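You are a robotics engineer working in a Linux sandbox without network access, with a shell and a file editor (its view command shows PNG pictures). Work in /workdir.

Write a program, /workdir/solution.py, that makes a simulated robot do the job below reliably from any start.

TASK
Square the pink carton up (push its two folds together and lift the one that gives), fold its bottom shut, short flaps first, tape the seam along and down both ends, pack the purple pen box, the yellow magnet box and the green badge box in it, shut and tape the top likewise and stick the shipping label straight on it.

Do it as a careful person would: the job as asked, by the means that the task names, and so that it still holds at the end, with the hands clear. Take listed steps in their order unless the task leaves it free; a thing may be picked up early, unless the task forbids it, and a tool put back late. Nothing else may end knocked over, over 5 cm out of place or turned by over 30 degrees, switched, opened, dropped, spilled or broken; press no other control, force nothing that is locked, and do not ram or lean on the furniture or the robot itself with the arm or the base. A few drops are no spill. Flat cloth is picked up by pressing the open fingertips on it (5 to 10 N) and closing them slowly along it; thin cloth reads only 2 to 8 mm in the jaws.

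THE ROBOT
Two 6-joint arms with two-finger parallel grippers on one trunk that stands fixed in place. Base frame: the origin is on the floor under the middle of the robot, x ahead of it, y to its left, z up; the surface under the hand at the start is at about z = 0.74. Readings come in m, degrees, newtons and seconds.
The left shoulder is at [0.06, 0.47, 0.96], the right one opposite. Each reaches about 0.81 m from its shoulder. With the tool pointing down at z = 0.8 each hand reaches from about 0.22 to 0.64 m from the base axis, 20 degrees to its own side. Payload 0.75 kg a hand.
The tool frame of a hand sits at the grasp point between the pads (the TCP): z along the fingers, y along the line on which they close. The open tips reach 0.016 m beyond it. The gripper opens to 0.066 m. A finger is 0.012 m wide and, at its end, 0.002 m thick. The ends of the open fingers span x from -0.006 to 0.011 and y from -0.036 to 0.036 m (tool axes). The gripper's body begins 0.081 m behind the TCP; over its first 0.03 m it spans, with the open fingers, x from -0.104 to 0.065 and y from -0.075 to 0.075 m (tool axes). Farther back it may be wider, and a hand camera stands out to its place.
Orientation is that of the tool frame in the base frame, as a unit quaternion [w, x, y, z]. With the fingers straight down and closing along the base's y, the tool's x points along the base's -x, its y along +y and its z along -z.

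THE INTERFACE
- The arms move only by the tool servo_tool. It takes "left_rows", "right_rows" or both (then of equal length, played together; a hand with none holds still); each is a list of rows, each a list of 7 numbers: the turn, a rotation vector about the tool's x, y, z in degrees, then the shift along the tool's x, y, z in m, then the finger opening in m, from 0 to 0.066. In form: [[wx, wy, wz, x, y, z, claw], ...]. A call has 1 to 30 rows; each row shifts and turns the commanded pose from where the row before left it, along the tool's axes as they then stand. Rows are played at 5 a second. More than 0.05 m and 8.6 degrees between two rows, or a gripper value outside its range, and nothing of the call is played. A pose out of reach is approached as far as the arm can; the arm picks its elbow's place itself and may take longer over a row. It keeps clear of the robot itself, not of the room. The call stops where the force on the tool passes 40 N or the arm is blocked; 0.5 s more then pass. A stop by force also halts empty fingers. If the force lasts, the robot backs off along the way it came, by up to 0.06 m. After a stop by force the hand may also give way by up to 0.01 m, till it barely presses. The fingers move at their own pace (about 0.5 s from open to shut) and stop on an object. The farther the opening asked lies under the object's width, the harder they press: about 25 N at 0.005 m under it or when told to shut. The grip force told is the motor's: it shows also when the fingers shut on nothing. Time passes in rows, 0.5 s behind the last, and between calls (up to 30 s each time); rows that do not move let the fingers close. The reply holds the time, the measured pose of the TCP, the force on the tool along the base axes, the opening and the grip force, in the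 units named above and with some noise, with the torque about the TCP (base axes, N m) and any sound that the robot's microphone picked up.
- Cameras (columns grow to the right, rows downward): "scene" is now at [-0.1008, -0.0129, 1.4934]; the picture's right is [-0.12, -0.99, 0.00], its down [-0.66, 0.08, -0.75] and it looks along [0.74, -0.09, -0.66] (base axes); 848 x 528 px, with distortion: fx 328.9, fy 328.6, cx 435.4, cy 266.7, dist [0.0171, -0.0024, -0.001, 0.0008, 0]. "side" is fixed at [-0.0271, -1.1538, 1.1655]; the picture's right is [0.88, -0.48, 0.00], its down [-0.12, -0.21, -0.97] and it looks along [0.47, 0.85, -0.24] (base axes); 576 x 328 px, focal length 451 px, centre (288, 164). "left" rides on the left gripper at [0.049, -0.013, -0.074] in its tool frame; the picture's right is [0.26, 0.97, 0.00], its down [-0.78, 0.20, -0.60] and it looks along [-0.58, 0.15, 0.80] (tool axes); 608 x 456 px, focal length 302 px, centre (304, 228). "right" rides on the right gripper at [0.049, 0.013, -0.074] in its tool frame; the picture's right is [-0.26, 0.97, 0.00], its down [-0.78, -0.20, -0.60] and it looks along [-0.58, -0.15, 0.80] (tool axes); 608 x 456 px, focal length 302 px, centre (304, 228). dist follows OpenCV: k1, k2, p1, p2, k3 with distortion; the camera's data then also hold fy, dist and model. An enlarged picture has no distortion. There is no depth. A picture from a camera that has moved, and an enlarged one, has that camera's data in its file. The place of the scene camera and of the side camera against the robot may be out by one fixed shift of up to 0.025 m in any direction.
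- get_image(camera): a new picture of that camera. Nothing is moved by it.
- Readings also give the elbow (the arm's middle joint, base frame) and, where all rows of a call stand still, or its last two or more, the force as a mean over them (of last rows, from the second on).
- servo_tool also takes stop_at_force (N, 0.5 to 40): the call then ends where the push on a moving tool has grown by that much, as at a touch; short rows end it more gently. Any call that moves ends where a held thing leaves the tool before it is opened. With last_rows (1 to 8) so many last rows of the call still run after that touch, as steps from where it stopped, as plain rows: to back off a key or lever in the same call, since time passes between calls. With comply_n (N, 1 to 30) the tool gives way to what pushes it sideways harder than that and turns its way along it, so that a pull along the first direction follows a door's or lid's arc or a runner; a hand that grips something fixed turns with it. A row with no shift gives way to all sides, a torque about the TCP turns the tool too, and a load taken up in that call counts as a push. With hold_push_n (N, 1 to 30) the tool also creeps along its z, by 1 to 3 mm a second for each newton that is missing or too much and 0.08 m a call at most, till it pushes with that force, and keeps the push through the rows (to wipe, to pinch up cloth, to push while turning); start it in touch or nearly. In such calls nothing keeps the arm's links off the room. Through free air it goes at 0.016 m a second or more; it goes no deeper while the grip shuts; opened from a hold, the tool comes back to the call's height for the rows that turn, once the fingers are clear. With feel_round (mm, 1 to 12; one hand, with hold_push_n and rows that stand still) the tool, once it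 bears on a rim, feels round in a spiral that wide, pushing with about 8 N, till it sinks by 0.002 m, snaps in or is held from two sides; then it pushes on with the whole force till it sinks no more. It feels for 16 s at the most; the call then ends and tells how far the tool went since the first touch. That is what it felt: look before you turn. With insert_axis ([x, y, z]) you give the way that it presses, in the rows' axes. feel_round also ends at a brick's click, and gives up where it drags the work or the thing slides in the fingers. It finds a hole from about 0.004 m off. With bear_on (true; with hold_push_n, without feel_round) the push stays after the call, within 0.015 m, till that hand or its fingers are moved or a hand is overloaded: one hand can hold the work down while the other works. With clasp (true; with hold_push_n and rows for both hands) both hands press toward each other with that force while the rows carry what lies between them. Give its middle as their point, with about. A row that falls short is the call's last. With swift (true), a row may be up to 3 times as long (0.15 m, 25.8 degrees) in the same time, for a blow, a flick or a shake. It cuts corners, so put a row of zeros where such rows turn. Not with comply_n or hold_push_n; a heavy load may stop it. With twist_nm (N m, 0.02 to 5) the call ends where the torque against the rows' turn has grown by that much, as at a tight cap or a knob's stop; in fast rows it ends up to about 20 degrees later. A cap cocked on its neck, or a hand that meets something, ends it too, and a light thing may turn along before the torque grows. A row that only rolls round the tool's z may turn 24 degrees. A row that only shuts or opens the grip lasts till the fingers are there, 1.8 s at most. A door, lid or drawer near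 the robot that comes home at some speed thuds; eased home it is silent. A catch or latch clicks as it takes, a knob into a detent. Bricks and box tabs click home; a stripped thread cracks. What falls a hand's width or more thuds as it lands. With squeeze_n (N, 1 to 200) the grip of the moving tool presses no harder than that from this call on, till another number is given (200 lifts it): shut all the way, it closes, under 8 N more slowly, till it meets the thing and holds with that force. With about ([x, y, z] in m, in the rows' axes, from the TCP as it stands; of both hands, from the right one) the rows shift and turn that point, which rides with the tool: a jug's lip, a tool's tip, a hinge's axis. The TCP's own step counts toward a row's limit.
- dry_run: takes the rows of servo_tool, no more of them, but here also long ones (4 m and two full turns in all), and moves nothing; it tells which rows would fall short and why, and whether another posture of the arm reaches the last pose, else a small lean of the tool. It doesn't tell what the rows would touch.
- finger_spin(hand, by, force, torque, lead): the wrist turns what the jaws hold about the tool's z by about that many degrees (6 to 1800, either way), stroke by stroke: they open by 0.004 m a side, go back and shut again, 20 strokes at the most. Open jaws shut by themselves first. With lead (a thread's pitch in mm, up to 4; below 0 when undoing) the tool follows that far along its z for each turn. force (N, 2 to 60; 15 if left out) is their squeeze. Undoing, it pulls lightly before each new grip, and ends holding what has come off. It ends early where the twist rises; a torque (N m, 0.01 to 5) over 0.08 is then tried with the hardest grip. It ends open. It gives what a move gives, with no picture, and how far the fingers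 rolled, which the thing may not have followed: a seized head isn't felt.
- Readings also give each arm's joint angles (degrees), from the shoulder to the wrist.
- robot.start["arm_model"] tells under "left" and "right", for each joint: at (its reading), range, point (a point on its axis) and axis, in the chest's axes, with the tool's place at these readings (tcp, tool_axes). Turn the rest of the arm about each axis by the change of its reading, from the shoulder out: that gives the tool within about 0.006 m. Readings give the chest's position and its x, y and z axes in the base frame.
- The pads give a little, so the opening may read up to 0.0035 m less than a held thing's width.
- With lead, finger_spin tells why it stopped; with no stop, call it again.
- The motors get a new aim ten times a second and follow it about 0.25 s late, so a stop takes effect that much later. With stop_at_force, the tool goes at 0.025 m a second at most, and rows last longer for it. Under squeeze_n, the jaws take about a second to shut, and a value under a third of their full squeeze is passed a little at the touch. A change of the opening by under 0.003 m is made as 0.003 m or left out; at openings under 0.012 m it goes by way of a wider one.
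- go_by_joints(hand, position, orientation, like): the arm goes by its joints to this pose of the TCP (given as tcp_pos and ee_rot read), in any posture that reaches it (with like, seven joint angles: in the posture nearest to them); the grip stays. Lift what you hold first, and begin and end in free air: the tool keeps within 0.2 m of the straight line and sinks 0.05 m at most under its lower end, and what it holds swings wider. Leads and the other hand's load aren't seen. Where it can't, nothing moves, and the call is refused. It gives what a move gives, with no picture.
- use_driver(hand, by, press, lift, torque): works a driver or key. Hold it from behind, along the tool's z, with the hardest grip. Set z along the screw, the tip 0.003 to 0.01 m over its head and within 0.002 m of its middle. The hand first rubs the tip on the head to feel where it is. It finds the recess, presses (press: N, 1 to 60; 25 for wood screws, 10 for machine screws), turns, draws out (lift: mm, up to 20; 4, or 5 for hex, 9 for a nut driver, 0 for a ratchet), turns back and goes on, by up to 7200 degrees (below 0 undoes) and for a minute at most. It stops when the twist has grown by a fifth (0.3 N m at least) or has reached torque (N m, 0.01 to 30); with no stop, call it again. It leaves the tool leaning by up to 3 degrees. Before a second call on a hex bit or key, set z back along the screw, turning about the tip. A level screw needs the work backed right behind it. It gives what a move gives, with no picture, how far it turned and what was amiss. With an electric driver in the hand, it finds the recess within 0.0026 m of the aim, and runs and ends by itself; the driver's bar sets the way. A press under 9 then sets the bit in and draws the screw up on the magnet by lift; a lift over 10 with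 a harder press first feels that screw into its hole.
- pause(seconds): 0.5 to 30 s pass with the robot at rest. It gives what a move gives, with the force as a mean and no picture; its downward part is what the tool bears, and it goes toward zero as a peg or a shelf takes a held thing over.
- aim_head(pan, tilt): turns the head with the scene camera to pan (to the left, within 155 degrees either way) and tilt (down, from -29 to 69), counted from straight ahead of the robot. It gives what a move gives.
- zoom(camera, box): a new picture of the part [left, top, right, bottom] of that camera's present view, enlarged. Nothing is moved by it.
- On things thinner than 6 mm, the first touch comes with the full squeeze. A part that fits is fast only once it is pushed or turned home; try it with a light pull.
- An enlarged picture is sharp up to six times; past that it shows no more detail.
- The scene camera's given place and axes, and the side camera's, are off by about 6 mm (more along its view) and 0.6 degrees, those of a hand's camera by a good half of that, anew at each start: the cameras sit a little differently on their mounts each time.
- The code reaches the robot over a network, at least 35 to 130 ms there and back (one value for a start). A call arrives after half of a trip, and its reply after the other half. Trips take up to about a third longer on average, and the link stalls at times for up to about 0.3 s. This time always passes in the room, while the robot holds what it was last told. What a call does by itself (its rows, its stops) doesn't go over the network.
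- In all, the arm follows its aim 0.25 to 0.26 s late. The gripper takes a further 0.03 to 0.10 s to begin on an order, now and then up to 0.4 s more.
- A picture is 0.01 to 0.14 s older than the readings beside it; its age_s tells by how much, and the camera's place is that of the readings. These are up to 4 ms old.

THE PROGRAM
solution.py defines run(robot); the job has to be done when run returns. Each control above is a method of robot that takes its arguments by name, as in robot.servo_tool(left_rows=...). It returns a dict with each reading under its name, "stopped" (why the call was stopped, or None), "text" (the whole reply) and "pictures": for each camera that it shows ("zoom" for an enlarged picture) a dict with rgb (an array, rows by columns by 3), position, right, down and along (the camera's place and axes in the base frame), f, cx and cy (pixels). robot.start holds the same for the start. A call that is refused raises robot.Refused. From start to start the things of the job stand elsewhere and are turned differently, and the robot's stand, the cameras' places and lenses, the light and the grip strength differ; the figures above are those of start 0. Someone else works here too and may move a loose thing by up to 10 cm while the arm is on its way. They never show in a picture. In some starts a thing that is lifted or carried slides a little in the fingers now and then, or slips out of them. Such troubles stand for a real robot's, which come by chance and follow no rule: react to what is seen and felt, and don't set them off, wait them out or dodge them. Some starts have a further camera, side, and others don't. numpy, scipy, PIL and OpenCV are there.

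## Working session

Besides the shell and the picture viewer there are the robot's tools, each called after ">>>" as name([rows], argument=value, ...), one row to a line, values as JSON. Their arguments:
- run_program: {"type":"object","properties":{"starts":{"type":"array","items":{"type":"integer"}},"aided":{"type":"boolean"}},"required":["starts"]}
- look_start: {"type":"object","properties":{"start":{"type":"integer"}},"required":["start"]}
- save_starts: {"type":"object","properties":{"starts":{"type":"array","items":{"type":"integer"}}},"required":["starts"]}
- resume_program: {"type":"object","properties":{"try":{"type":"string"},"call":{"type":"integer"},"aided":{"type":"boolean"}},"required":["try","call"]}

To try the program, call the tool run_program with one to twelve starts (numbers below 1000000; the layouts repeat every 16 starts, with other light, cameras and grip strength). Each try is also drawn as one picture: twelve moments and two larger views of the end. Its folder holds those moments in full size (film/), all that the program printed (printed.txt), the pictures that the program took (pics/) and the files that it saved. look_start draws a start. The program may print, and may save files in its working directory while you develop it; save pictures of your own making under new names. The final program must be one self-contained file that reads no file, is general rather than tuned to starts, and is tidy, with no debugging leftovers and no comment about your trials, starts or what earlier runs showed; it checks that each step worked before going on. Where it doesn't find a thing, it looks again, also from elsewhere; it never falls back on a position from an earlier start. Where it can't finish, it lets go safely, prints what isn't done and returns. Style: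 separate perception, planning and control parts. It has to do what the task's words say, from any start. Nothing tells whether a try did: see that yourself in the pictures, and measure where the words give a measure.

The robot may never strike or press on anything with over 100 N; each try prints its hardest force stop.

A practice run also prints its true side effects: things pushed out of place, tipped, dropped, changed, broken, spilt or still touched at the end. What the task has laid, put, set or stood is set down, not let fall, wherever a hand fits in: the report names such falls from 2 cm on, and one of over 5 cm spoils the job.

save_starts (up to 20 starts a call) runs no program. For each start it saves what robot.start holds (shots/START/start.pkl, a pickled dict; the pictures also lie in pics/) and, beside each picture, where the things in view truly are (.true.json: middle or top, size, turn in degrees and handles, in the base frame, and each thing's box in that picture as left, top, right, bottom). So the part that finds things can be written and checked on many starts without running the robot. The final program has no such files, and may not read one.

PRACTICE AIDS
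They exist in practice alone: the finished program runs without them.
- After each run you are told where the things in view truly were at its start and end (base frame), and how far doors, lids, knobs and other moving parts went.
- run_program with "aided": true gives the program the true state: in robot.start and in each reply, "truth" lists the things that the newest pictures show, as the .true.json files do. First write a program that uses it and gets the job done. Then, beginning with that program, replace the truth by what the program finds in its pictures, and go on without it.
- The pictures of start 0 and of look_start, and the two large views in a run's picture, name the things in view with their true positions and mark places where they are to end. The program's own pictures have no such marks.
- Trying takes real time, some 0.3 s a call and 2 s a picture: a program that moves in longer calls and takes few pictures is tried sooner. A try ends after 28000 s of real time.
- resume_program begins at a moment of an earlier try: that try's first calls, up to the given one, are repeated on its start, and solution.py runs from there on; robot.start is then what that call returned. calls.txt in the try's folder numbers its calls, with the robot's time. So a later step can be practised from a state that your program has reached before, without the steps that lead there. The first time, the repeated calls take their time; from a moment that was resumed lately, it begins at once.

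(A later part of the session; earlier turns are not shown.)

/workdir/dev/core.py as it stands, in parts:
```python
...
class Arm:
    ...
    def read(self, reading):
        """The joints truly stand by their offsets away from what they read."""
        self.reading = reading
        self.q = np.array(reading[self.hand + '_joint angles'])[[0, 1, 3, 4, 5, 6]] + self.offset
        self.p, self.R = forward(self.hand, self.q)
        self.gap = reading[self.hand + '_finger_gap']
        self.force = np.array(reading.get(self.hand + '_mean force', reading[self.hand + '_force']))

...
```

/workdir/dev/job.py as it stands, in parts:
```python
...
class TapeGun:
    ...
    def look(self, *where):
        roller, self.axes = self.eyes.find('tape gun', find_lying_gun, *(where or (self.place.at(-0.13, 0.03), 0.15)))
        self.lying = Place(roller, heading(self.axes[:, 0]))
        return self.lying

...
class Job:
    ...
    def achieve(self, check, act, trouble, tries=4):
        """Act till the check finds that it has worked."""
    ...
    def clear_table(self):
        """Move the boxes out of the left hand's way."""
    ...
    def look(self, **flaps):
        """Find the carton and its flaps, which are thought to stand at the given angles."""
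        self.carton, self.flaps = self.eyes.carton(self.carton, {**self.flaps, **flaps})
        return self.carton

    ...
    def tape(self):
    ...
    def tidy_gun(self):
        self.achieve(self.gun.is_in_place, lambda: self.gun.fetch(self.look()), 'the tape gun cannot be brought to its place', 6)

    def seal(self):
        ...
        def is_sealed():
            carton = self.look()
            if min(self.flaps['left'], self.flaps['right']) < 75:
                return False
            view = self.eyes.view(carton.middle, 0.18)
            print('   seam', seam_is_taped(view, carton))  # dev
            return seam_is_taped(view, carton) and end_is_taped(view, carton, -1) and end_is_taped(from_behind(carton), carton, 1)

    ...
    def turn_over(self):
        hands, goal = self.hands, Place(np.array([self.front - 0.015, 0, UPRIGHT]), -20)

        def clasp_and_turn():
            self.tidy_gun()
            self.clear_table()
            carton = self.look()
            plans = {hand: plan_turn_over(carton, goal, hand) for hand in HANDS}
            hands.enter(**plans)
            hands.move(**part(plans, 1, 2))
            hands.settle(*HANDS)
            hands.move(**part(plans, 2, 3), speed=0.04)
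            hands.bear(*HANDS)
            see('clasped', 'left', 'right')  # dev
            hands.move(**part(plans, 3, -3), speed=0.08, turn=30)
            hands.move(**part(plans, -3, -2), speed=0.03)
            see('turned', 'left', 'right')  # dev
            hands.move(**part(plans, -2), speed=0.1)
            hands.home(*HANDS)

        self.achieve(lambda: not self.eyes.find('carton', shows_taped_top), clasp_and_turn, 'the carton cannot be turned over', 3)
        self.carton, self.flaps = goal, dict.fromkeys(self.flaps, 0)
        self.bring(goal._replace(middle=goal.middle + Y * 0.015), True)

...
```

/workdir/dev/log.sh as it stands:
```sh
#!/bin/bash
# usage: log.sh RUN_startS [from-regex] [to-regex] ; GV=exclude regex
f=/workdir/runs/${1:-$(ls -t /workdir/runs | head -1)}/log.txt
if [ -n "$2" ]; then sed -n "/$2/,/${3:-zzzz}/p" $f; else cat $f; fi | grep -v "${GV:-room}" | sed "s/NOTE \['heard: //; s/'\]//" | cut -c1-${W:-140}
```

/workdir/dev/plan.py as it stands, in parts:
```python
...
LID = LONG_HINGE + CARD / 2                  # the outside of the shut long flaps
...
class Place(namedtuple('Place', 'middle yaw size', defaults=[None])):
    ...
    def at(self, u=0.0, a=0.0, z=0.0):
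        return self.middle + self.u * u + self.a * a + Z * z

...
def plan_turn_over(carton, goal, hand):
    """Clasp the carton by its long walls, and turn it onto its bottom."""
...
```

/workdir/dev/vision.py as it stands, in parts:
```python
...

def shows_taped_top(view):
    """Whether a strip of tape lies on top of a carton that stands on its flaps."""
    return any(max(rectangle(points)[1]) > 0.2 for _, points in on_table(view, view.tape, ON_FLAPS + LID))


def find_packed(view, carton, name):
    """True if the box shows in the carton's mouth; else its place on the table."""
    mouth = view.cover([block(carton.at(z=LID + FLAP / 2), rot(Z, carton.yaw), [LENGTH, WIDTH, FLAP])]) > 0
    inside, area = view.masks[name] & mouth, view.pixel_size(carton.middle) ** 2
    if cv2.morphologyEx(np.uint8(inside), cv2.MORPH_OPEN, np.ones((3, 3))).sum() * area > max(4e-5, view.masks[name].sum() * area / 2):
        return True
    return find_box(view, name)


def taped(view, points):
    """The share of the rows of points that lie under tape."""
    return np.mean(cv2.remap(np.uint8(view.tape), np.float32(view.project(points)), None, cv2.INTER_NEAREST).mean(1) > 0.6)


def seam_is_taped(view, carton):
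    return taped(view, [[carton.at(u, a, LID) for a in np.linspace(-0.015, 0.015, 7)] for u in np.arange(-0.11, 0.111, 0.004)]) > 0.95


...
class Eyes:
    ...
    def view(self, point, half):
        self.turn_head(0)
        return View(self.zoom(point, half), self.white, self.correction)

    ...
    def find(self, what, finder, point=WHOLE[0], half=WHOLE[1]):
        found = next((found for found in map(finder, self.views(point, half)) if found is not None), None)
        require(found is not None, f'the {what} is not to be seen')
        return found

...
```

```bash
cd /workdir; dev/log.sh 108_start33 | cut -c1-150 | sed -n 1,200p
```

```text
   calibration 18 [ 0.018 -0.01   0.01   0.009 -0.507 -0.226] {'left': array([-0.623,  0.208,  0.173,  0.808,  0.841, -0.   ]), 'right': arr
   gun misfit [0.57, 0.25, 0.75, 0.4, 0.57, 0.25] [ 0.642 -0.534  0.769] [0. 0. 1.]
   front 0.4 label Place(middle=array([0.595, 0.122, 0.815]), yaw=0.3991446435505708, size=None) gun Place(middle=array([ 0.642, -0.534,  0.
MARK survey call 48 t 55
   box purple Place(middle=array([0.487, 0.114, 0.755]), yaw=-119.80662199004962, size=[0.165, 0.036, 0.03]) again [0. 1. 0.] 0 0 0
   box gripped   L [482 113 748] miss [-4 -1 -5] F [-1  1  1] gap 35.1 call 57
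   box yellow Place(middle=array([0.356, 0.088, 0.756]), yaw=-29.237976692549637, size=[0.075, 0.05, 0.032]) again [-0. -0.  0.] -1 0 0
   box gripped   L [354  89 751] miss [-2  1 -3] F [0 0 1] gap 49.1 call 72
MARK clear_table call 79 t 102
   tube [(0.008, 0)]
   tube Place(middle=array([ 0.482, -0.206,  0.744]), yaw=-84.98543387945462, size=None) 0.3130648110729055
   tube [(0.007, 0)]
   tube Place(middle=array([ 0.412, -0.198,  0.744]), yaw=-88.2149233896922, size=None) 0.13870675725908654
   pressed (10, 6, -12) d 411
   pressed (12, 9, -9) d 409
   pressed (12, 9, -6) d 409
   pressed (12, 9, -3) d 410
   pressed (12, 9, 0) d 411
   pressed (12, 9, 3) d 411
   pressed (12, 9, 6) d 404
   pressed (12, 9, 9) d 395
   square        L [394 -55 751] miss [-12  -7  -2] F [-1  8  1] gap 65.8 call 113
   square        R [ 414 -289  912] miss [-1  8  1] F [-1 -3  8] gap 65.7 call 113
   overbent      R [ 416 -195  862] miss [ 4 -6  9] F [-4 -9 17] gap 66.0 call 116
   tube [(0.015, 91)]
   tube Place(middle=array([ 0.407, -0.191,  0.829]), yaw=-87.85912649066027, size=None) 90.9411579464339
   flap pinched  L [ 293 -152  920] miss [-1 -2  0] F [0 2 1] gap 2.7 call 128
   stood         L [484  16 992] miss [5 1 5] F [0 1 8] gap 2.7 call 130
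   carton [0.017] [416. -55.] [-71.  89.   2.   1.   3.   1.]
MARK stand_up call 134 t 196
   call 135   carton [0.006] [416. -55.] [-71.  89.   3.   1.   1.   1.]
     true  [416 -57 876] hd -71 e [-0. -0.  1.] th 90 
   gun misfit [0.19] [ 0.64  -0.536  0.769] [0. 0. 1.]
   call 137   carton [0.011] [416. -55.] [-71.  89.   2.   1.   2.   1.]
     true  [416 -57 876] hd -71 e [-0. -0.  1.] th 90 
   flaps pinched L [475  42 985] miss [ 2  3 -4] F [0 0 0] gap 3.2 call 143
   flaps pinched R [309 -13 985] miss [-2  4 -4] F [2 4 1] gap 2.9 call 143
   call 150   carton [0.015] [414. -56.] [-69.  85. -17. -18.   2.   0.]
     true  [415 -59 876] hd -69 e [-0. -0.  1.] th 86 fb:-17
   short flaps   L [392  16 927] miss [ 10 -10  38] F [ 3 -6 18] gap 24.0 call 155
   short flaps   R [ 448 -119  930] miss [ 2 19 41] F [-8  6 29] gap 25.2 call 155
   call 160   carton [0.017] [414. -54.] [-64.  87. -18. -18.  85.  87.]
     true  [417 -57 876] hd -65 e [-0.  0.  1.] th 88 fb:-17 rb:97
MARK short call 160 t 272
   call 161   carton [0.017] [414. -54.] [-65.  87. -18. -18.  85.  89.]
     true  [417 -57 876] hd -65 e [-0.  0.  1.] th 88 fb:-17 rb:97
   flaps pinched L [475  52 978] miss [-5 -3 -8] F [ 1 -1  0] gap 3.0 call 167
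   flaps pinched R [289 -37 982] miss [ 0 -1 -4] F [ 0 -1  0] gap 3.9 call 167
   call 173   carton [0.039] [398. -95.] [-23.  87. -14. -15.  85.  88.]
     true  [402 -98 876] hd -23 e [ 0. -0.  1.] th 88 fb:-15 lb:86 rb:96
MARK work call 173 t 300
   first flap    L [426 -14 959] miss [-4 -6  1] F [1 0 1] gap 40.1 call 179
   first flap    R [ 367 -116  931] miss [-1 -2  0] F [-2 -2 14] gap 40.1 call 179
   call 180   carton [0.032] [ 398. -107.] [-21.  88. -11.  91.  85.  87.]
     true  [ 401 -109  876] hd -21 e [-0. -0.  1.] th 89 bb:-12 bt:2 fb:90 ft:5 lb:90 rb:96
   second flap   L [405 -75 931] miss [ 2  3 -1] F [ 3 -2 10] gap 40.1 call 182
   second flap   R [ 368 -114  931] miss [0 0 0] F [ 1  0 12] gap 39.9 call 182
   call 184   carton [0.021] [ 399. -106.] [-21.  89.  91.  91.  85.  87.]
     true  [ 401 -108  876] hd -21 e [ 0. -0.  1.] th 89 bb:90 bt:3 fb:90 ft:4 lb:90 rb:96
   straddle      L [328 -78 930] miss [-1  2 -4] F [ 0  0 14] gap 66.0 call 189
   call 190   carton [0.074] [ 396. -107.] [-21.  88.  94.  92.  85.  87.]
     true  [ 401 -109  876] hd -21 e [-0. -0.  1.] th 89 bb:90 bt:2 fb:90 ft:5 lb:92 rb:96
MARK long call 190 t 340
   gun misfit [0.19] [ 0.639 -0.537  0.769] [0. 0. 1.]
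   gun misfit [0.19] [ 0.639 -0.536  0.769] [0. 0. 1.]
   gun gripped   R [ 435 -535  749] miss [-1 -2  0] F [0 0 3] gap 22.1 call 197
   roll (0.162,-0.044,-15) miss [-2  2  3] track [ 0 -5  0] F [-4 -3 -3] gap 22 call 200 
   held -1.0 4.5 0.28
   roll (0.162,-0.044,-15) miss [-4  4 -3] track [ 0 -5  0] F [-1 -1 -5] gap 22 call 202 
   NOTE rip
   roll (0.136,-0.015,-14,-3.7,-1.5) miss [-4  4  2] track [ 0 -5  0] F [ 5  0 -6] gap 22 call 204 
   roll (0.134,0.03,-5,-1,-0.5) miss [-4  1  0] track [ 0 -5  0] F [ 4  3 -4] gap 22 call 205 
   roll (0.11399999999999999,0.028,9.0,-0.5,0,0.0) miss [-2  2  0] track [0 0 0] F [ 3  2 -4] gap 22 call 206 
   held -0.0 0.6 0.19
   roll (0.106,0.012,15.0,-0.5,6,0.0) miss [ 1 -2 -5] track [0 0 0] F [ 4  3 -1] gap 22 call 208 
   NOTE rip
   roll (0.11399999999999999,0.028,9.0,-0.5,0,0) miss [-2  1  4] track [0 0 0] F [-3 -2 -5] gap 22 call 209 
   held -0.0 0.2 0.18
   roll (0.106,0.012,15.0,-0.5,8,0) miss [ 2 -3 -5] track [0 0 0] F [3 2 2] gap 22 call 211 
   bear ('right',) 5
   bear ('right',) 1
   NOTE rip
   roll (0.068,0.012,20.757575757575758,0,6) miss [ 3 -3 -1] track [ 0  0 -5] F [2 2 0] gap 22 call 213 
   bear ('right',) 1
   NOTE rip
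   roll (0.03,0.012,26.85714285714286,0,6) miss [ 4 -2 -3] track [ 0  0 -5] F [2 1 0] gap 22 call 214 
   bear ('right',) 2
   bear ('right',) 0
   NOTE rip
   roll (-0.01,0.012,34.285714285714285,0,6) miss [3 0 1] track [ 0  0 -7] F [2 2 1] gap 22 call 218 
   bear ('right',) -1
   NOTE rip, rip
   roll (-0.05,0.012,43.333333333333336,0,6) miss [3 1 2] track [ 0  0 -7] F [1 3 0] gap 22 call 219 
   bear ('right',) -2
   NOTE rip, rip
   roll (-0.09,0.012,54.0,0,6) miss [4 2 2] track [ 0  0 -7] F [ 1 -1  3] gap 22 call 220 
   bear ('right',) -2
   NOTE rip
   roll (-0.11,0.012,55,0,6) miss [2 3 2] track [ 0  0 -7] F [ 2 -1  2] gap 22 call 221 
   roll (-0.122,0.012,55,0,6) miss [3 3 2] track [ 0  0 -7] F [ 2 -1  0] gap 22 call 222 
   roll (-0.134,0.012,55,0,6) miss [ -4  -3 -13] track [ 0  0 -7] F [ 2 -3 -4] gap 22 call 223 
   roll (-0.137,-0.032,56) miss [-5  9  7] track [-7  0 -7] F [-1  1 -4] gap 22 call 224 
   NOTE rip
   roll (-0.136,-0.032,56,3,1) miss [-6  9  5] track [-7  0 -7] F [-5  0 -2] gap 22 call 226 
   NOTE rip
   roll (-0.136,-0.05,58,4.2,1.5) miss [2 7 4] track [-7  0 -7] F [-6  0 -1] gap 23 call 227 
   roll (-0.136,-0.049,48,3) miss [2 7 3] track [-7  0 -7] F [-6  2 -6] gap 23 call 228 
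   roll (-0.136,-0.049,43,3) miss [1 7 5] track [-7  0 -7] F [-6  3 -5] gap 23 call 229 
   roll (-0.136,-0.049,38,3) miss [1 8 6] track [-7  0 -7] F [-6  3 -5] gap 24 call 230 
   NOTE snap
   roll (-0.136,-0.049,33,3) miss [-1  8  7] track [-7  0 -7] F [-6  2 -4] gap 24 call 231 
   gun laid      R [ 429 -541  750] miss [ 1 -1  1] F [3 1 0] gap 21.7 call 239
   call 243   carton [0.042] [ 398. -107.] [-20.  88. 100.  93.  85.  85.]
     true  [ 402 -109  876] hd -21 e [0. 0. 1.] th 89 bb:90 fb:90 ft:2 lb:91 rb:96
   seam True
   leg -1 ############........
   leg 1 ###############.....
MARK seal call 249 t 460
   gun misfit [0.19] [ 0.632 -0.528  0.769] [0. 0. 1.]
   call 253   carton [0.042] [ 398. -107.] [-21.  88.  99.  93.  85.  87.]
     true  [ 402 -109  876] hd -21 e [0. 0. 1.] th 89 bb:90 fb:90 ft:2 lb:91 rb:96
   bear ('left', 'right') -2
   bear ('left', 'right') 0
   clasped       L [431 -23 866] miss [ 1 -2  1] F [ 3 12  3] gap 50.2 call 261
   clasped       R [ 367 -195  865] miss [ 1 -2  0] F [ -3 -13   3] gap 49.5 call 261
   turned        L [418  84 806] miss [3 1 0] F [ 1 11  2] gap 50.0 call 264
   turned        R [352 -85 803] miss [-3 -1 -3] F [ -4 -11   2] gap 49.5 call 264
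   gun misfit [0.2] [ 0.632 -0.525  0.769] [0. 0. 1.]
   call 271   carton [0.043] [371.  -1.] [-20.  90.  99.  93.  85.  87.]
     true  [377  -2 792] hd 159 e [-0. -0. -1.] th 90 
   bear ('left', 'right') 3
   bear ('left', 'right') 1
   clasped       L [395  76 864] miss [-5 -3 -1] F [ 1 14  0] gap 50.0 call 279
   clasped       R [343 -85 866] miss [ 1 -3  1] F [ -8 -15   6] gap 49.6 call 279
   STOP call 282 stopped in row 3 (right hand): the force on the tool passed its limit at 48 N (the readings are from after the stop); the c
Setback: stopped in row 3 (right hand): the force on the tool passed its limit at 48 N (the readings are from after the stop); the commanded
     true setback call 283 [340  21 792] hd 159 e [-0.  0. -1.] th 89 bb:90 bt:7 fb:90 ft:6 lb:90 rb:91
   gun misfit [0.19] [ 0.633 -0.528  0.769] [0. 0. 1.]
   call 293   carton [0.047] [324.  13.] [-21.  90.  98.  93.  85.  87.]
     true  [353  -2 814] hd 78 e [ 0.79 -0.6  -0.12] th 90 bt:4
   NOTE right hand out of reach, approached as far as the arm can: row 4 (row 4: the arm would meet the robot's body; short by 0.016 m and 1
   bear ('left', 'right') 7
   bear ('left', 'right') 3
   bear ('left', 'right') 2
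   clasped       L [345  86 873] miss [-7 -1  9] F [-1 10  3] gap 49.8 call 302
   clasped       R [302 -63 906] miss [ 6 -2 41] F [-3 -9  3] gap 49.9 call 302
   STOP call 305 stopped in row 6 (right hand): the force on the tool passed its limit at 40 N (the readings are from after the stop); the c
Setback: stopped in row 6 (right hand): the force on the tool passed its limit at 40 N (the readings are from after the stop); the commanded
     true setback call 306 [325 -21 792] hd 153 e [-0.  0. -1.] th 89 bb:90 bt:4 fb:90 ft:45 lb:90 rb:90
TROUBLE turn_over the carton cannot be turned over
```

View /workdir/runs/108_start33/film.png

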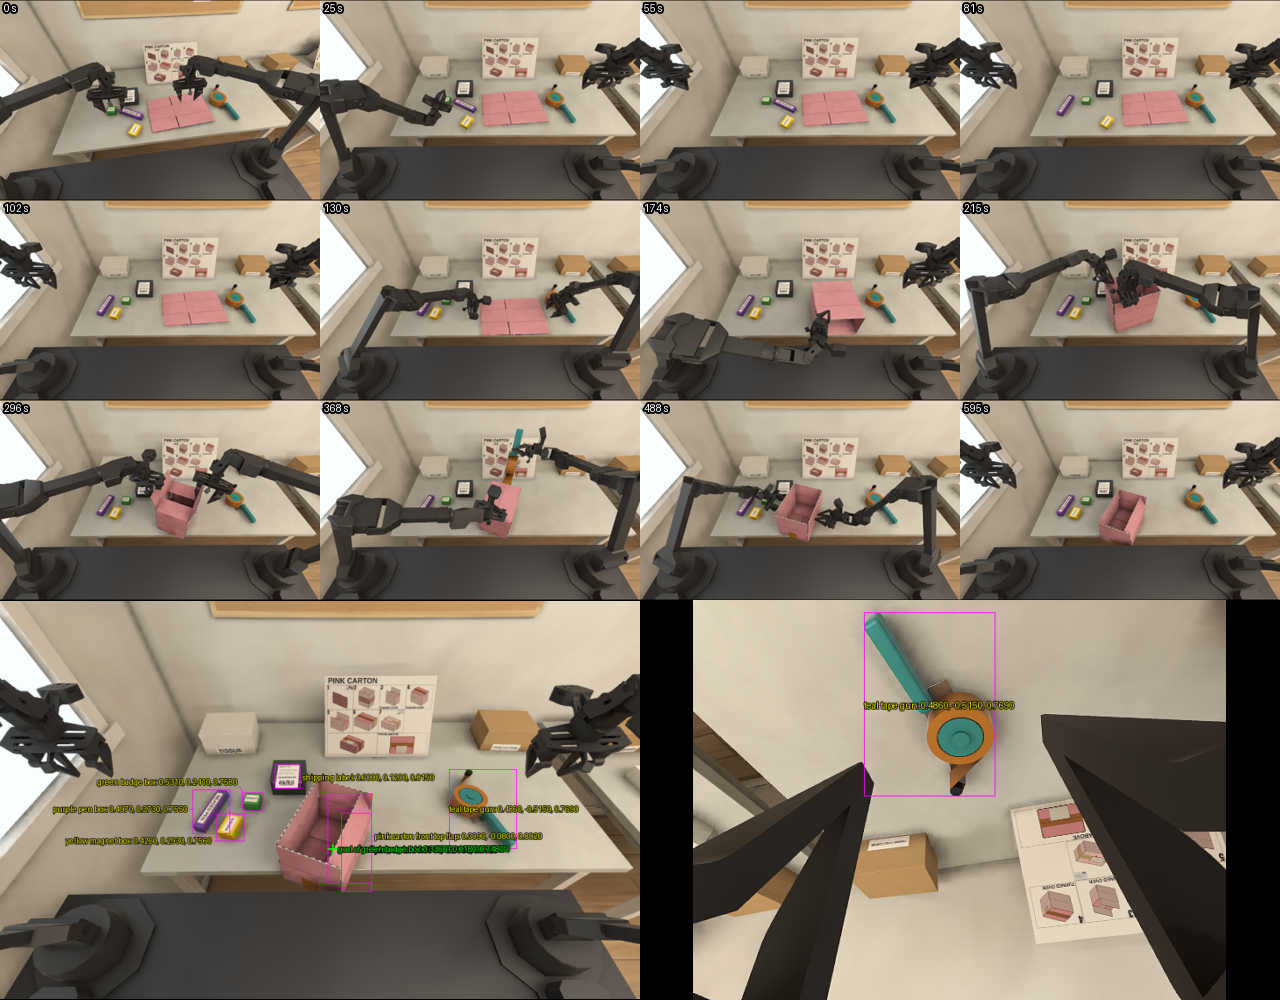

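```bash
cd /workdir; python - <<'E'
import re
s=open('dev/vision.py').read()
a=s.index("def shows_taped_top"); b=s.index("def find_packed")
s=s[:a]+s[b:]
s=s.replace('''def seam_is_taped(view, carton):
    return taped(view, [[carton.at(u, a, LID) for a in np.linspace(-0.015, 0.015, 7)] for u in np.arange(-0.11, 0.111, 0.004)]) > 0.95
''','''def seam_tape(view, carton):
    """The share of the upper seam that lies under tape."""
    return taped(view, [[carton.at(u, a, LID) for a in np.linspace(-0.015, 0.015, 7)] for u in np.arange(-0.11, 0.111, 0.004)])
''')
open('dev/vision.py','w').write(s)
s=open('dev/job.py').read()
s=s.replace("print('   seam', seam_is_taped(view, carton))","print('   seam', seam_tape(view, carton))")
s=s.replace("return seam_is_taped(view, carton) and","return seam_tape(view, carton) > 0.95 and")
s=s.replace('''        def clasp_and_turn():
            self.tidy_gun()
            self.clear_table()
            carton = self.look()
            plans = {hand: plan_turn_over(carton, goal, hand) for hand in HANDS}
''','''        def is_turned():
            carton = self.look()
            return seam_tape(self.eyes.view(carton.middle, 0.18), carton) < 0.4

        def clasp_and_turn():
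            self.tidy_gun()
            self.clear_table()
            plans = {hand: plan_turn_over(self.look(), goal, hand) for hand in HANDS}
''')
s=s.replace("plans = {hand: plan_turn_over(self.look(), goal, hand) for hand in HANDS}","carton = self.look()\n            plans = {hand: plan_turn_over(carton, goal, hand) for hand in HANDS}")
s=s.replace("self.achieve(lambda: not self.eyes.find('carton', shows_taped_top), clasp_and_turn,","self.achieve(is_turned, clasp_and_turn,")
open('dev/job.py','w').write(s)
E
GV='room\|bear\|pressed' dev/log.sh 108_start36 "MARK long" "MARK seal"; cat tmp/t71.py
```

```text
MARK long call 207 t 358
   gun misfit [0.18] [ 0.642 -0.538  0.769] [0. 0. 1.]
   gun misfit [0.18] [ 0.642 -0.539  0.769] [0. 0. 1.]
   gun gripped   R [ 438 -537  748] miss [ 0 -1 -1] F [ 0 -1  3] gap 22.3 call 214
   roll (0.162,-0.044,-15) miss [-2  4  3] track [ 0 -5  0] F [-4 -3 -4] gap 22 call 217 
   held -0.0 2.8 0.26
   roll (0.162,-0.044,-15) miss [-3  5 -2] track [ 0 -5  0] F [-2 -1 -5] gap 22 call 219 
   NOTE rip
   roll (0.136,-0.015,-14,-3.7,-1.5) miss [-2  2 -1] track [ 0 -5  0] F [ 5  0 -6] gap 22 call 221 
   NOTE rip
   roll (0.134,0.03,-5,-1,-0.5) miss [-4  1 -1] track [ 0 -5  0] F [ 4  3 -4] gap 22 call 222 
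   roll (0.11399999999999999,0.028,9.0,-0.5,0,0.0) miss [-2  1 -2] track [0 0 0] F [ 4  3 -4] gap 22 call 223 
   held 1.0 2.1 0.16
   NOTE rip
   roll (0.106,0.012,15.0,-0.5,6,0.0) miss [ 0 -2 -6] track [0 0 0] F [ 2  2 -1] gap 22 call 225 
   NOTE rip
   roll (0.068,0.012,20.757575757575758,0,6) miss [ 5 -2 -1] track [ 0  0 -5] F [2 2 2] gap 22 call 227 
   NOTE rip
   roll (0.03,0.012,26.85714285714286,0,6) miss [4 0 1] track [ 0  0 -5] F [2 2 1] gap 22 call 228 
   NOTE rip
   roll (-0.01,0.012,34.285714285714285,0,6) miss [5 1 2] track [ 0  0 -5] F [2 3 1] gap 22 call 231 
   NOTE rip
   roll (-0.05,0.012,43.333333333333336,0,6) miss [4 2 4] track [ 0  0 -5] F [1 1 2] gap 22 call 232 
   NOTE rip, rip
   roll (-0.09,0.012,54.0,0,6) miss [5 2 3] track [ 0  0 -2] F [2 1 4] gap 22 call 234 
   NOTE rip
   roll (-0.11,0.012,55,0,6) miss [ 4  1 -1] track [0 0 1] F [ 1 -2  1] gap 22 call 236 
   roll (-0.122,0.012,55,0,6) miss [ -2  -3 -11] track [0 0 1] F [ 1 -3 -4] gap 22 call 237 
   roll (-0.137,-0.032,56) miss [-6  7  5] track [5 0 1] F [-2  1 -2] gap 22 call 238 
   NOTE rip
   roll (-0.136,-0.032,56,3,1) miss [-1  5  4] track [5 0 1] F [-4  1 -2] gap 23 call 240 
   NOTE rip
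   roll (-0.136,-0.05,58,4.2,1.5) miss [6 4 3] track [5 0 1] F [-5  1 -2] gap 24 call 241 
   roll (-0.136,-0.049,48,3) miss [5 5 3] track [5 0 1] F [-5  3 -6] gap 24 call 242 
   NOTE snap
   roll (-0.136,-0.049,43,3) miss [6 4 3] track [5 0 1] F [-5  3 -5] gap 24 call 243 
   gun laid      R [ 428 -537  749] miss [-1 -1 -1] F [2 0 1] gap 21.7 call 251
   call 255   carton [0.035] [ 388. -113.] [-20.  87.  99.  95.  85.  85.]
     true  [ 391 -113  876] hd -20 e [0. 0. 1.] th 88 bb:90 fb:90 ft:2 lb:92 rb:96
   seam True
   leg -1 ############........
   leg 1 ##############......
MARK seal call 261 t 471
import sys; sys.path.insert(0,'/workdir/dev')
import pickle,glob
from job import *
np.set_printoptions(precision=3,suppress=True,linewidth=200)
for f in sys.argv[1:]:
    d=pickle.load(open(f,'rb')); v=View(d['pic'],d['white'],d['cam'])
    r=find_lying_gun(v); print(f,None if r is None else (r[0],round(heading(r[1][:,0])),np.round(r[1][2],2)))
```

>>> run_program(starts=[34,37], aided=true)

```text
start 34: the program ran to its end; ended at 1149 s after 636 calls; force stops 0; side effects: none; picture: runs/109_start34/film.png
truly, at the start (base frame, m): pink carton middle [0.447, -0.128, 0.742], turned -69.0 degrees; purple pen box middle [0.521, 0.229, 0.755], turned 178.0 degrees; pink carton inside top [0.405, -0.144, 0.828], turned -69.0 degrees; yellow magnet box middle [0.361, 0.128, 0.756], turned 84.0 degrees; green badge box middle [0.489, 0.113, 0.758], turned -65.0 degrees; shipping label middle [0.627, 0.129, 0.815], turned -97.0 degrees; pink carton front bottom flap middle [0.359, -0.161, 0.742], turned to 0.0 degrees (shut 90.0, open 0.0); pink carton left bottom flap middle [0.35, -0.127, 0.749], turned to 0.0 degrees (shut 90.0, open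 0.0); pink carton back bottom flap middle [0.42, -0.32, 0.752], turned to 0.0 degrees (shut 90.0, open 0.0); pink carton left wall middle [0.434, -0.095, 0.749], turned to 2.0 degrees (shut 90.0, open 0.0); pink carton back wall middle [0.507, -0.287, 0.752], turned to 178.0 degrees (shut 90.0, open 0.0); pink carton right bottom flap middle [0.436, -0.352, 0.745], turned to -0.0 degrees (shut 90.0, open 0.0); pink carton left top flap middle [0.518, -0.063, 0.749], turned to 0.0 degrees (shut 90.0, open 0.0); pink carton front top flap middle [0.534, -0.094, 0.742], turned to 0.0 degrees (shut 90.0, open 0.0); label feeder middle [0.653, 0.126, 0.777], turned -97.0 degrees; pink carton back top flap middle [0.595, -0.253, 0.752], turned to 0.0 degrees (shut 90.0, open 0.0)
truly, at the end (base frame, m): pink carton middle [0.333, -0.169, 0.793], turned 157.0 degrees; purple pen box middle [0.336, -0.072, 0.762], turned 161.0 degrees; pink carton inside top [0.366, -0.089, 0.748], turned 157.0 degrees; yellow magnet box middle [0.326, -0.019, 0.772], turned 162.0 degrees; green badge box middle [0.391, -0.041, 0.761], turned -21.0 degrees; shipping label middle [0.627, 0.129, 0.815], turned -97.0 degrees; pink carton front top flap middle [0.333, -0.167, 0.886], turned to 2.1 degrees (shut 90.0, open 0.0); teal tape gun middle [0.486, -0.511, 0.769], turned 13.0 degrees; pink carton left top flap middle [0.437, -0.119, 0.838], turned to 91.2 degrees (shut 90.0, open 0.0)
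truly, parts that move: pink carton front bottom flap turns from 90 (shut) to 0 (open) degrees: 0 at the start, -39.8 to 90.3 on the way, 89.9 at the end; pink carton left bottom flap turns from 90 (shut) to 0 (open) degrees: 0 at the start, 0 to 146.1 on the way, 89.7 at the end; pink carton back bottom flap turns from 90 (shut) to 0 (open) degrees: 0 at the start, -43.8 to 90.3 on the way, 89.9 at the end; pink carton left wall turns from 90 (shut) to 0 (open) degrees: 2 at the start, 2 to 135 on the way, 88.9 at the end; pink carton back wall turns from 90 (shut) to 0 (open) degrees: 178 at the start, 45 to 178 on the way, 91.1 at the end; pink carton right bottom flap turns from 90 (shut) to 0 (open) degrees: -0 at the start, -0 to 155 on the way, 89.7 at the end; pink carton left top flap turns from 90 (shut) to 0 (open) degrees: 0 at the start, 0 to 151.3 on the way, 91.2 at the end; pink carton front top flap turns from 90 (shut) to 0 (open) degrees: 0 at the start, -47.2 to 4.5 on the way, 2.1 at the end
Setback: the purple box has moved
Setback: the left flap has jammed
Setback: the carton cannot be drawn into place
Setback: the carton cannot be drawn into place
Setback: the carton cannot be drawn into place
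Setback: the carton cannot be drawn into place
TROUBLE seal2 the seam is not taped
MARK work2 call 433 t 764

start 37: the program ran to its end; ended at 1336 s after 735 calls; force stops 0; side effects: order label is still touched; picture: runs/109_start37/film.png
truly, at the start (base frame, m): pink carton middle [0.401, -0.122, 0.742], turned -82.0 degrees; purple pen box middle [0.436, 0.176, 0.755], turned -10.0 degrees; pink carton inside top [0.357, -0.128, 0.828], turned -82.0 degrees; yellow magnet box middle [0.483, 0.081, 0.756], turned -35.0 degrees; green badge box middle [0.449, 0.291, 0.758], turned 64.0 degrees; shipping label middle [0.629, 0.096, 0.815], turned -72.0 degrees; pink carton left bottom flap middle [0.307, -0.1, 0.749], turned to 0.0 degrees (shut 90.0, open 0.0); pink carton left wall middle [0.396, -0.087, 0.749], turned to 2.0 degrees (shut 90.0, open 0.0); pink carton front bottom flap middle [0.308, -0.135, 0.742], turned to 0.0 degrees (shut 90.0, open 0.0); pink carton left top flap middle [0.485, -0.074, 0.749], turned to 0.0 degrees (shut 90.0, open 0.0); pink carton front top flap middle [0.494, -0.108, 0.742], turned to 0.0 degrees (shut 90.0, open 0.0); pink carton back bottom flap middle [0.332, -0.303, 0.752], turned to 0.0 degrees (shut 90.0, open 0.0); pink carton back wall middle [0.425, -0.29, 0.752], turned to 178.0 degrees (shut 90.0, open 0.0); pink carton right bottom flap middle [0.341, -0.337, 0.745], turned to -0.0 degrees (shut 90.0, open 0.0); pink carton right wall middle [0.43, -0.325, 0.745], turned to 2.0 degrees (shut 90.0, open 0.0); pink carton back top flap middle [0.518, -0.276, 0.752], turned to 0.0 degrees (shut 90.0, open 0.0)
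truly, at the end (base frame, m): pink carton middle [0.367, -0.185, 0.792], turned 157.0 degrees; purple pen box middle [0.356, -0.126, 0.762], turned -23.0 degrees; pink carton inside top [0.401, -0.106, 0.748], turned 157.0 degrees; yellow magnet box middle [0.364, -0.05, 0.763], turned -21.0 degrees; green badge box middle [0.429, -0.069, 0.764], turned 155.0 degrees; shipping label middle [0.325, 0.48, 1.026], turned 161.0 degrees; teal tape gun middle [0.495, -0.51, 0.769], turned 14.0 degrees; pink carton front top flap middle [0.384, -0.146, 0.843], turned to 90.1 degrees (shut 90.0, open 0.0); pink carton left top flap middle [0.47, -0.137, 0.834], turned to 96.3 degrees (shut 90.0, open 0.0)
truly, parts that move: pink carton left bottom flap turns from 90 (shut) to 0 (open) degrees: 0 at the start, -1.2 to 153.4 on the way, 89.7 at the end; pink carton left wall turns from 90 (shut) to 0 (open) degrees: 2 at the start, 2 to 135 on the way, 87.9 at the end; pink carton front bottom flap turns from 90 (shut) to 0 (open) degrees: 0 at the start, -37.4 to 90.4 on the way, 90 at the end; pink carton left top flap turns from 90 (shut) to 0 (open) degrees: 0 at the start, -0.1 to 157.9 on the way, 96.3 at the end; pink carton front top flap turns from 90 (shut) to 0 (open) degrees: 0 at the start, -43.1 to 90.4 on the way, 90.1 at the end; pink carton back bottom flap turns from 90 (shut) to 0 (open) degrees: 0 at the start, -42.9 to 90.5 on the way, 90 at the end; pink carton back wall turns from 90 (shut) to 0 (open) degrees: 178 at the start, 45 to 178 on the way, 92.1 at the end; pink carton right bottom flap turns from 90 (shut) to 0 (open) degrees: -0 at the start, -0 to 159.5 on the way, 89.7 at the end
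Setback: stopped in row 3 (left hand): the held thing left the tool; the commanded pose is now the measured one
Setback: the tape does not take on the far end
Setback: the robot refused: it found no way there; nothing moved
Setback: the label has stayed on its feeder
Setback: the label is not to be seen
Setback: the label is not to be seen
TROUBLE stick_label the label is not on the carton
MARK seal2 call 680 t 1290
```

```bash
cd /workdir; GV='bear\|pressed\|gun misfit' dev/log.sh 109_start34 "MARK seal" "TROUBLE" | head -120
```

```text
MARK seal call 282 t 487
   call 283   carton [0.04] [ 386. -111.] [-24.  87. 101.  91.  85.  83.]
     true  [ 395 -109  876] hd -24 e [0. 0. 1.] th 88 bb:90 fb:90 ft:2 lb:90 rb:93
   call 287   carton [0.04] [ 386. -111.] [-24.  87.  98.  89.  85.  83.]
     true  [ 395 -109  876] hd -24 e [0. 0. 1.] th 88 bb:90 fb:90 ft:2 lb:90 rb:93
   REFUSED go_by_joints
Setback: the robot refused: it found no way there; nothing moved
     true setback call 290 [ 396 -109  876] hd -24 e [-0. -0.  1.] th 88 bb:90 fb:90 lb:90 rb:93
   call 295   carton [0.039] [ 386. -111.] [-24.  87. 102.  90.  85.  82.]
     true  [ 395 -109  876] hd -24 e [0. 0. 1.] th 88 bb:90 fb:90 ft:2 lb:90 rb:93
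   call 299   carton [0.04] [ 386. -111.] [-24.  87.  99.  89.  85.  82.]
     true  [ 395 -109  876] hd -24 e [0. 0. 1.] th 88 bb:90 fb:90 ft:2 lb:90 rb:93
   clasped       L [423 -29 866] miss [1 1 1] F [ 1 17  3] gap 50.6 call 306
   clasped       R [ 354 -197  864] miss [ 4 -5 -1] F [ -7 -16   2] gap 49.3 call 306
   turned        L [418  87 803] miss [ 3  4 -3] F [ 1 11  2] gap 50.2 call 309
   turned        R [352 -81 807] miss [-3  2  1] F [ -5 -11   2] gap 49.7 call 309
   call 313   carton [0.041] [369.   2.] [-21.  91.  97.  91.  85.  82.]
     true  [378   6 792] hd 160 e [-0. -0. -1.] th 90 
   call 315   carton [0.013] [372.   4.] [-22.  90.   2.   1.   0.   1.]
     true  [378   6 792] hd 160 e [-0. -0. -1.] th 90 
   flaps pinched L [338 110 903] miss [-2  1 -3] F [0 0 1] gap 3.4 call 321
   flaps pinched R [271 -51 902] miss [-3 -2 -4] F [0 0 1] gap 3.1 call 321
   call 328   carton [0.016] [385.  19.] [-19.  90. -17. -23.   0.   1.]
     true  [393  21 792] hd 164 e [-0. -0. -1.] th 90 bt:-18 ft:-23
MARK turn_over call 328 t 568
   call 329   carton [0.016] [385.  19.] [-19.  90. -17. -23.   0.   0.]
     true  [393  21 792] hd 164 e [-0. -0. -1.] th 90 bt:-18 ft:-23
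   box purple Place(middle=array([0.465, 0.268, 0.755]), yaw=-15.466129193907392, size=[0.165, 0.036, 0.03]) again [-51.  57.   0.] 0 5 0
Setback: the purple box has moved
     true setback call 337 [393  21 792] hd 162 e [ 0.  0. -1.] th 88 bb:90 bt:-18 lb:90 rb:90
   call 342   carton [0.016] [385.  19.] [-18.  90. -17. -23.   0.   0.]
     true  [393  21 792] hd 164 e [-0. -0. -1.] th 90 bt:-18 ft:-23
   box purple Place(middle=array([0.415, 0.326, 0.755]), yaw=-15.484455054906277, size=[0.165, 0.036, 0.03]) again [-0. -0.  0.] 0 5 0
   box gripped   L [413 324 753] miss [-1 -2  0] F [-5  2 20] gap 35.5 call 351
   box in        L [342  -6 765] miss [ 1  3 -2] F [-2  2  4] gap 35.3 call 354
   call 358   carton [0.016] [385.  19.] [-19.  90. -17. -23.   1.   0.]
     true  [393  21 792] hd 164 e [-0. -0. -1.] th 90 bt:-18 ft:-23
MARK purple call 359 t 609
   call 360   carton [0.016] [385.  19.] [-18.  90. -17. -23.   1.   0.]
     true  [393  21 792] hd 164 e [-0. -0. -1.] th 90 bt:-18 ft:-23
   box yellow Place(middle=array([0.453, 0.347, 0.765]), yaw=-19.314416535422822, size=[0.075, 0.032, 0.05]) again [-0. -0.  0.] 0 -7 0
   box gripped   L [447 348 762] miss [-5  1 -1] F [0 0 1] gap 32.0 call 369
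   box in        L [341  66 771] miss [-1 -1 -3] F [-1  2  3] gap 31.9 call 372
   call 376   carton [0.017] [385.  19.] [-18.  90. -17. -23.   1.   0.]
     true  [393  21 792] hd 164 e [-0. -0. -1.] th 90 bt:-18 ft:-23
MARK yellow call 377 t 638
   call 378   carton [0.017] [385.  19.] [-18.  90. -17. -23.   1.   1.]
     true  [393  21 792] hd 164 e [-0. -0. -1.] th 90 bt:-18 ft:-23
   box green Place(middle=array([0.379, 0.424, 0.758]), yaw=-14.536694931450171, size=[0.055, 0.05, 0.036]) again [-1. -1.  0.] 2 12 0
   box gripped   L [380 425 756] miss [1 1 0] F [0 0 1] gap 49.7 call 387
   box in        L [418  43 777] miss [6 0 7] F [-3  2  8] gap 49.0 call 390
   call 394   carton [0.018] [385.  19.] [-18.  90. -17. -23.   0.   0.]
     true  [393  21 792] hd 164 e [-0. -0. -1.] th 90 bt:-18 ft:-23
MARK green call 395 t 666
   call 396   carton [0.018] [385.  19.] [-19.  90. -17. -23.   1.   0.]
     true  [393  21 792] hd 164 e [-0. -0. -1.] th 90 bt:-18 ft:-23
   call 398   carton [0.017] [385.  19.] [-19.  90. -18. -23.   1.   1.]
     true  [393  21 792] hd 164 e [-0. -0. -1.] th 90 bt:-18 ft:-23
   flaps pinched L [350 139 902] miss [-2 -2 -1] F [0 0 1] gap 3.8 call 404
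   flaps pinched R [282 -64 900] miss [-1  0 -1] F [0 0 1] gap 4.7 call 404
   call 410   carton [0.024] [410. -64.] [-70.  90. -11. -20.  -2.   1.]
     true  [418 -59 792] hd 110 e [ 0. -0. -1.] th 88 ft:-18
   room left 1
   short flaps   L [382   8 823] miss [ 1 -6 10] F [ 0 -3  7] gap 24.5 call 415
   short flaps   R [ 446 -151  807] miss [ 5 -5  1] F [-4  2  2] gap 24.5 call 415
   call 420   carton [0.029] [410. -62.] [-69.  90. -11. -20.  85.  86.]
     true  [418 -59 792] hd 110 e [ 0. -0. -1.] th 88 ft:-18 lt:92
MARK short2 call 420 t 738
   call 421   carton [0.028] [410. -62.] [-69.  90. -11. -20.  85.  85.]
     true  [418 -59 792] hd 110 e [ 0. -0. -1.] th 88 ft:-18 lt:92
   flaps pinched L [472  40 899] miss [-6  2 -6] F [-1  1  0] gap 3.4 call 427
   flaps pinched R [285 -36 900] miss [ 1 -2 -2] F [0 0 1] gap 3.8 call 427
   call 433   carton [0.025] [ 393. -103.] [-23.  90. -13. -18.  85.  85.]
     true  [ 404 -102  792] hd 158 e [ 0.01  0.   -1.  ] th 90 ft:-18 lt:92
MARK work2 call 433 t 764
   first flap    L [314 -41 835] miss [ -5   0 -10] F [ 0 -2  4] gap 13.7 call 439
   first flap    R [ 357 -130  837] miss [ -6  -9 -11] F [-3 -6  8] gap 39.8 call 439
   call 440   carton [0.067] [392. -36.] [-11.  90.  -9.  92.  85.  84.]
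     true  [401 -38 792] hd 168 e [ 0. -0. -1.] th 88 bb:90 bt:-13 fb:90 ft:3 lb:90 lt:92 rb:90 rt:107
   second flap   L [442  41 838] miss [ 50  47 -11] F [ 3 22 11] gap 39.1 call 442
   second flap   R [ 359 -135  837] miss [ -4 -13 -11] F [ -6 -14  14] gap 40.0 call 442
Setback: the left flap has jammed
     true setback call 443 [410 -48 792] hd 163 e [ 0. -0. -1.] th 89 bb:90 bt:-4 fb:90 ft:3 lb:90 lt:92 rb:90 rt:71
   call 450   carton [0.062] [ 361. -130.] [-11.  90.  -7.  90.  85.  84.]
     true  [ 372 -123  792] hd 171 e [ 0.    0.01 -1.  ] th 90 ft:2 lt:92 rt:71
   call 452   carton [0.062] [ 361. -130.] [-11.  90.  -7.  89.  85.  83.]
     true  [ 372 -123  792] hd 171 e [ 0.    0.01 -1.  ] th 90 ft:2 lt:92 rt:71
   call 462   carton [0.025] [364. -93.] [-23.  90.  -4.  92.  85.  83.]
     true  [374 -92 792] hd 158 e [ 0.01  0.   -1.  ] th 90 ft:2 lt:91
   NOTE right hand out of reach, approached as far as the arm can: row 5 (row 5: the arm would meet the robot's body; short by 0.007 m and 0
   call 472   carton [0.025] [364. -92.] [-23.  90.  -4.  92.  85.  82.]
     true  [374 -91 792] hd 157 e [ 0.01  0.   -1.  ] th 90 ft:2 lt:91
   NOTE right hand out of reach, approached as far as the arm can: row 5 (row 5: the arm would meet the robot's body; short by 0.009 m and 0
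   call 482   carton [0.024] [363. -94.] [-23.  90.  -4.  92.  85.  82.]
     true  [372 -93 792] hd 158 e [ 0.01  0.   -1.  ] th 90 ft:2 lt:91
   NOTE right hand out of reach, approached as far as the arm can: row 5 (row 5: the arm would meet the robot's body; short by 0.008 m and 0
   call 492   carton [0.024] [362. -92.] [-23.  90.  -4.  92.  85.  82.]
     true  [372 -91 792] hd 158 e [ 0.01  0.   -1.  ] th 90 ft:2 lt:91
Setback: the carton cannot be drawn into place
     true setback call 493 [372 -91 792] hd 158 e [ 0.01  0.   -1.  ] th 90 ft:2 lt:91
   call 496   carton [0.025] [363. -92.] [-23.  90.  -4.  93.  85.  82.]
     true  [372 -91 792] hd 158 e [ 0.01  0.   -1.  ] th 90 ft:2 lt:91
   call 498   carton [0.025] [363. -92.] [-23.  90.  -4.  93.  85.  82.]
     true  [372 -91 792] hd 158 e [ 0.01  0.   -1.  ] th 90 ft:2 lt:91
   NOTE right hand out of reach, approached as far as the arm can: row 5 (row 5: the arm would meet the robot's body; short by 0.009 m and 0
   call 508   carton [0.024] [362. -92.] [-23.  90.  -4.  94.  85.  81.]
     true  [371 -91 792] hd 157 e [ 0.01  0.   -1.  ] th 90 ft:2 lt:91
   NOTE right hand out of reach, approached as far as the arm can: row 5 (row 5: the arm would meet the robot's body; short by 0.007 m and 0
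   call 518   carton [0.024] [361. -92.] [-23.  90.  -4.  94.  85.  80.]
     true  [370 -91 792] hd 157 e [ 0.01  0.   -1.  ] th 90 ft:2 lt:91
   NOTE right hand out of reach, approached as far as the arm can: row 5 (row 5: the arm would meet the robot's body; short by 0.006 m and 0
   call 528   carton [0.024] [360. -91.] [-23.  90.  -4.  94.  85.  81.]
     true  [370 -90 792] hd 157 e [ 0.01  0.   -1.  ] th 90 ft:2 lt:91
   NOTE right hand out of reach, approached as far as the arm can: row 5 (row 5: the arm would meet the robot's body; short by 0.006 m and 0
   call 538   carton [0.024] [360. -91.] [-23.  90.  -4.  94.  85.  79.]
     true  [370 -89 792] hd 157 e [ 0.01  0.   -1.  ] th 90 ft:2 lt:91
Setback: the carton cannot be drawn into place
     true setback call 539 [370 -89 792] hd 157 e [ 0.01  0.   -1.  ] th 90 ft:2 lt:91
   call 542   carton [0.024] [360. -91.] [-23.  90.  -4.  94.  85.  79.]
     true  [370 -89 792] hd 157 e [ 0.01  0.   -1.  ] th 90 ft:2 lt:91
```

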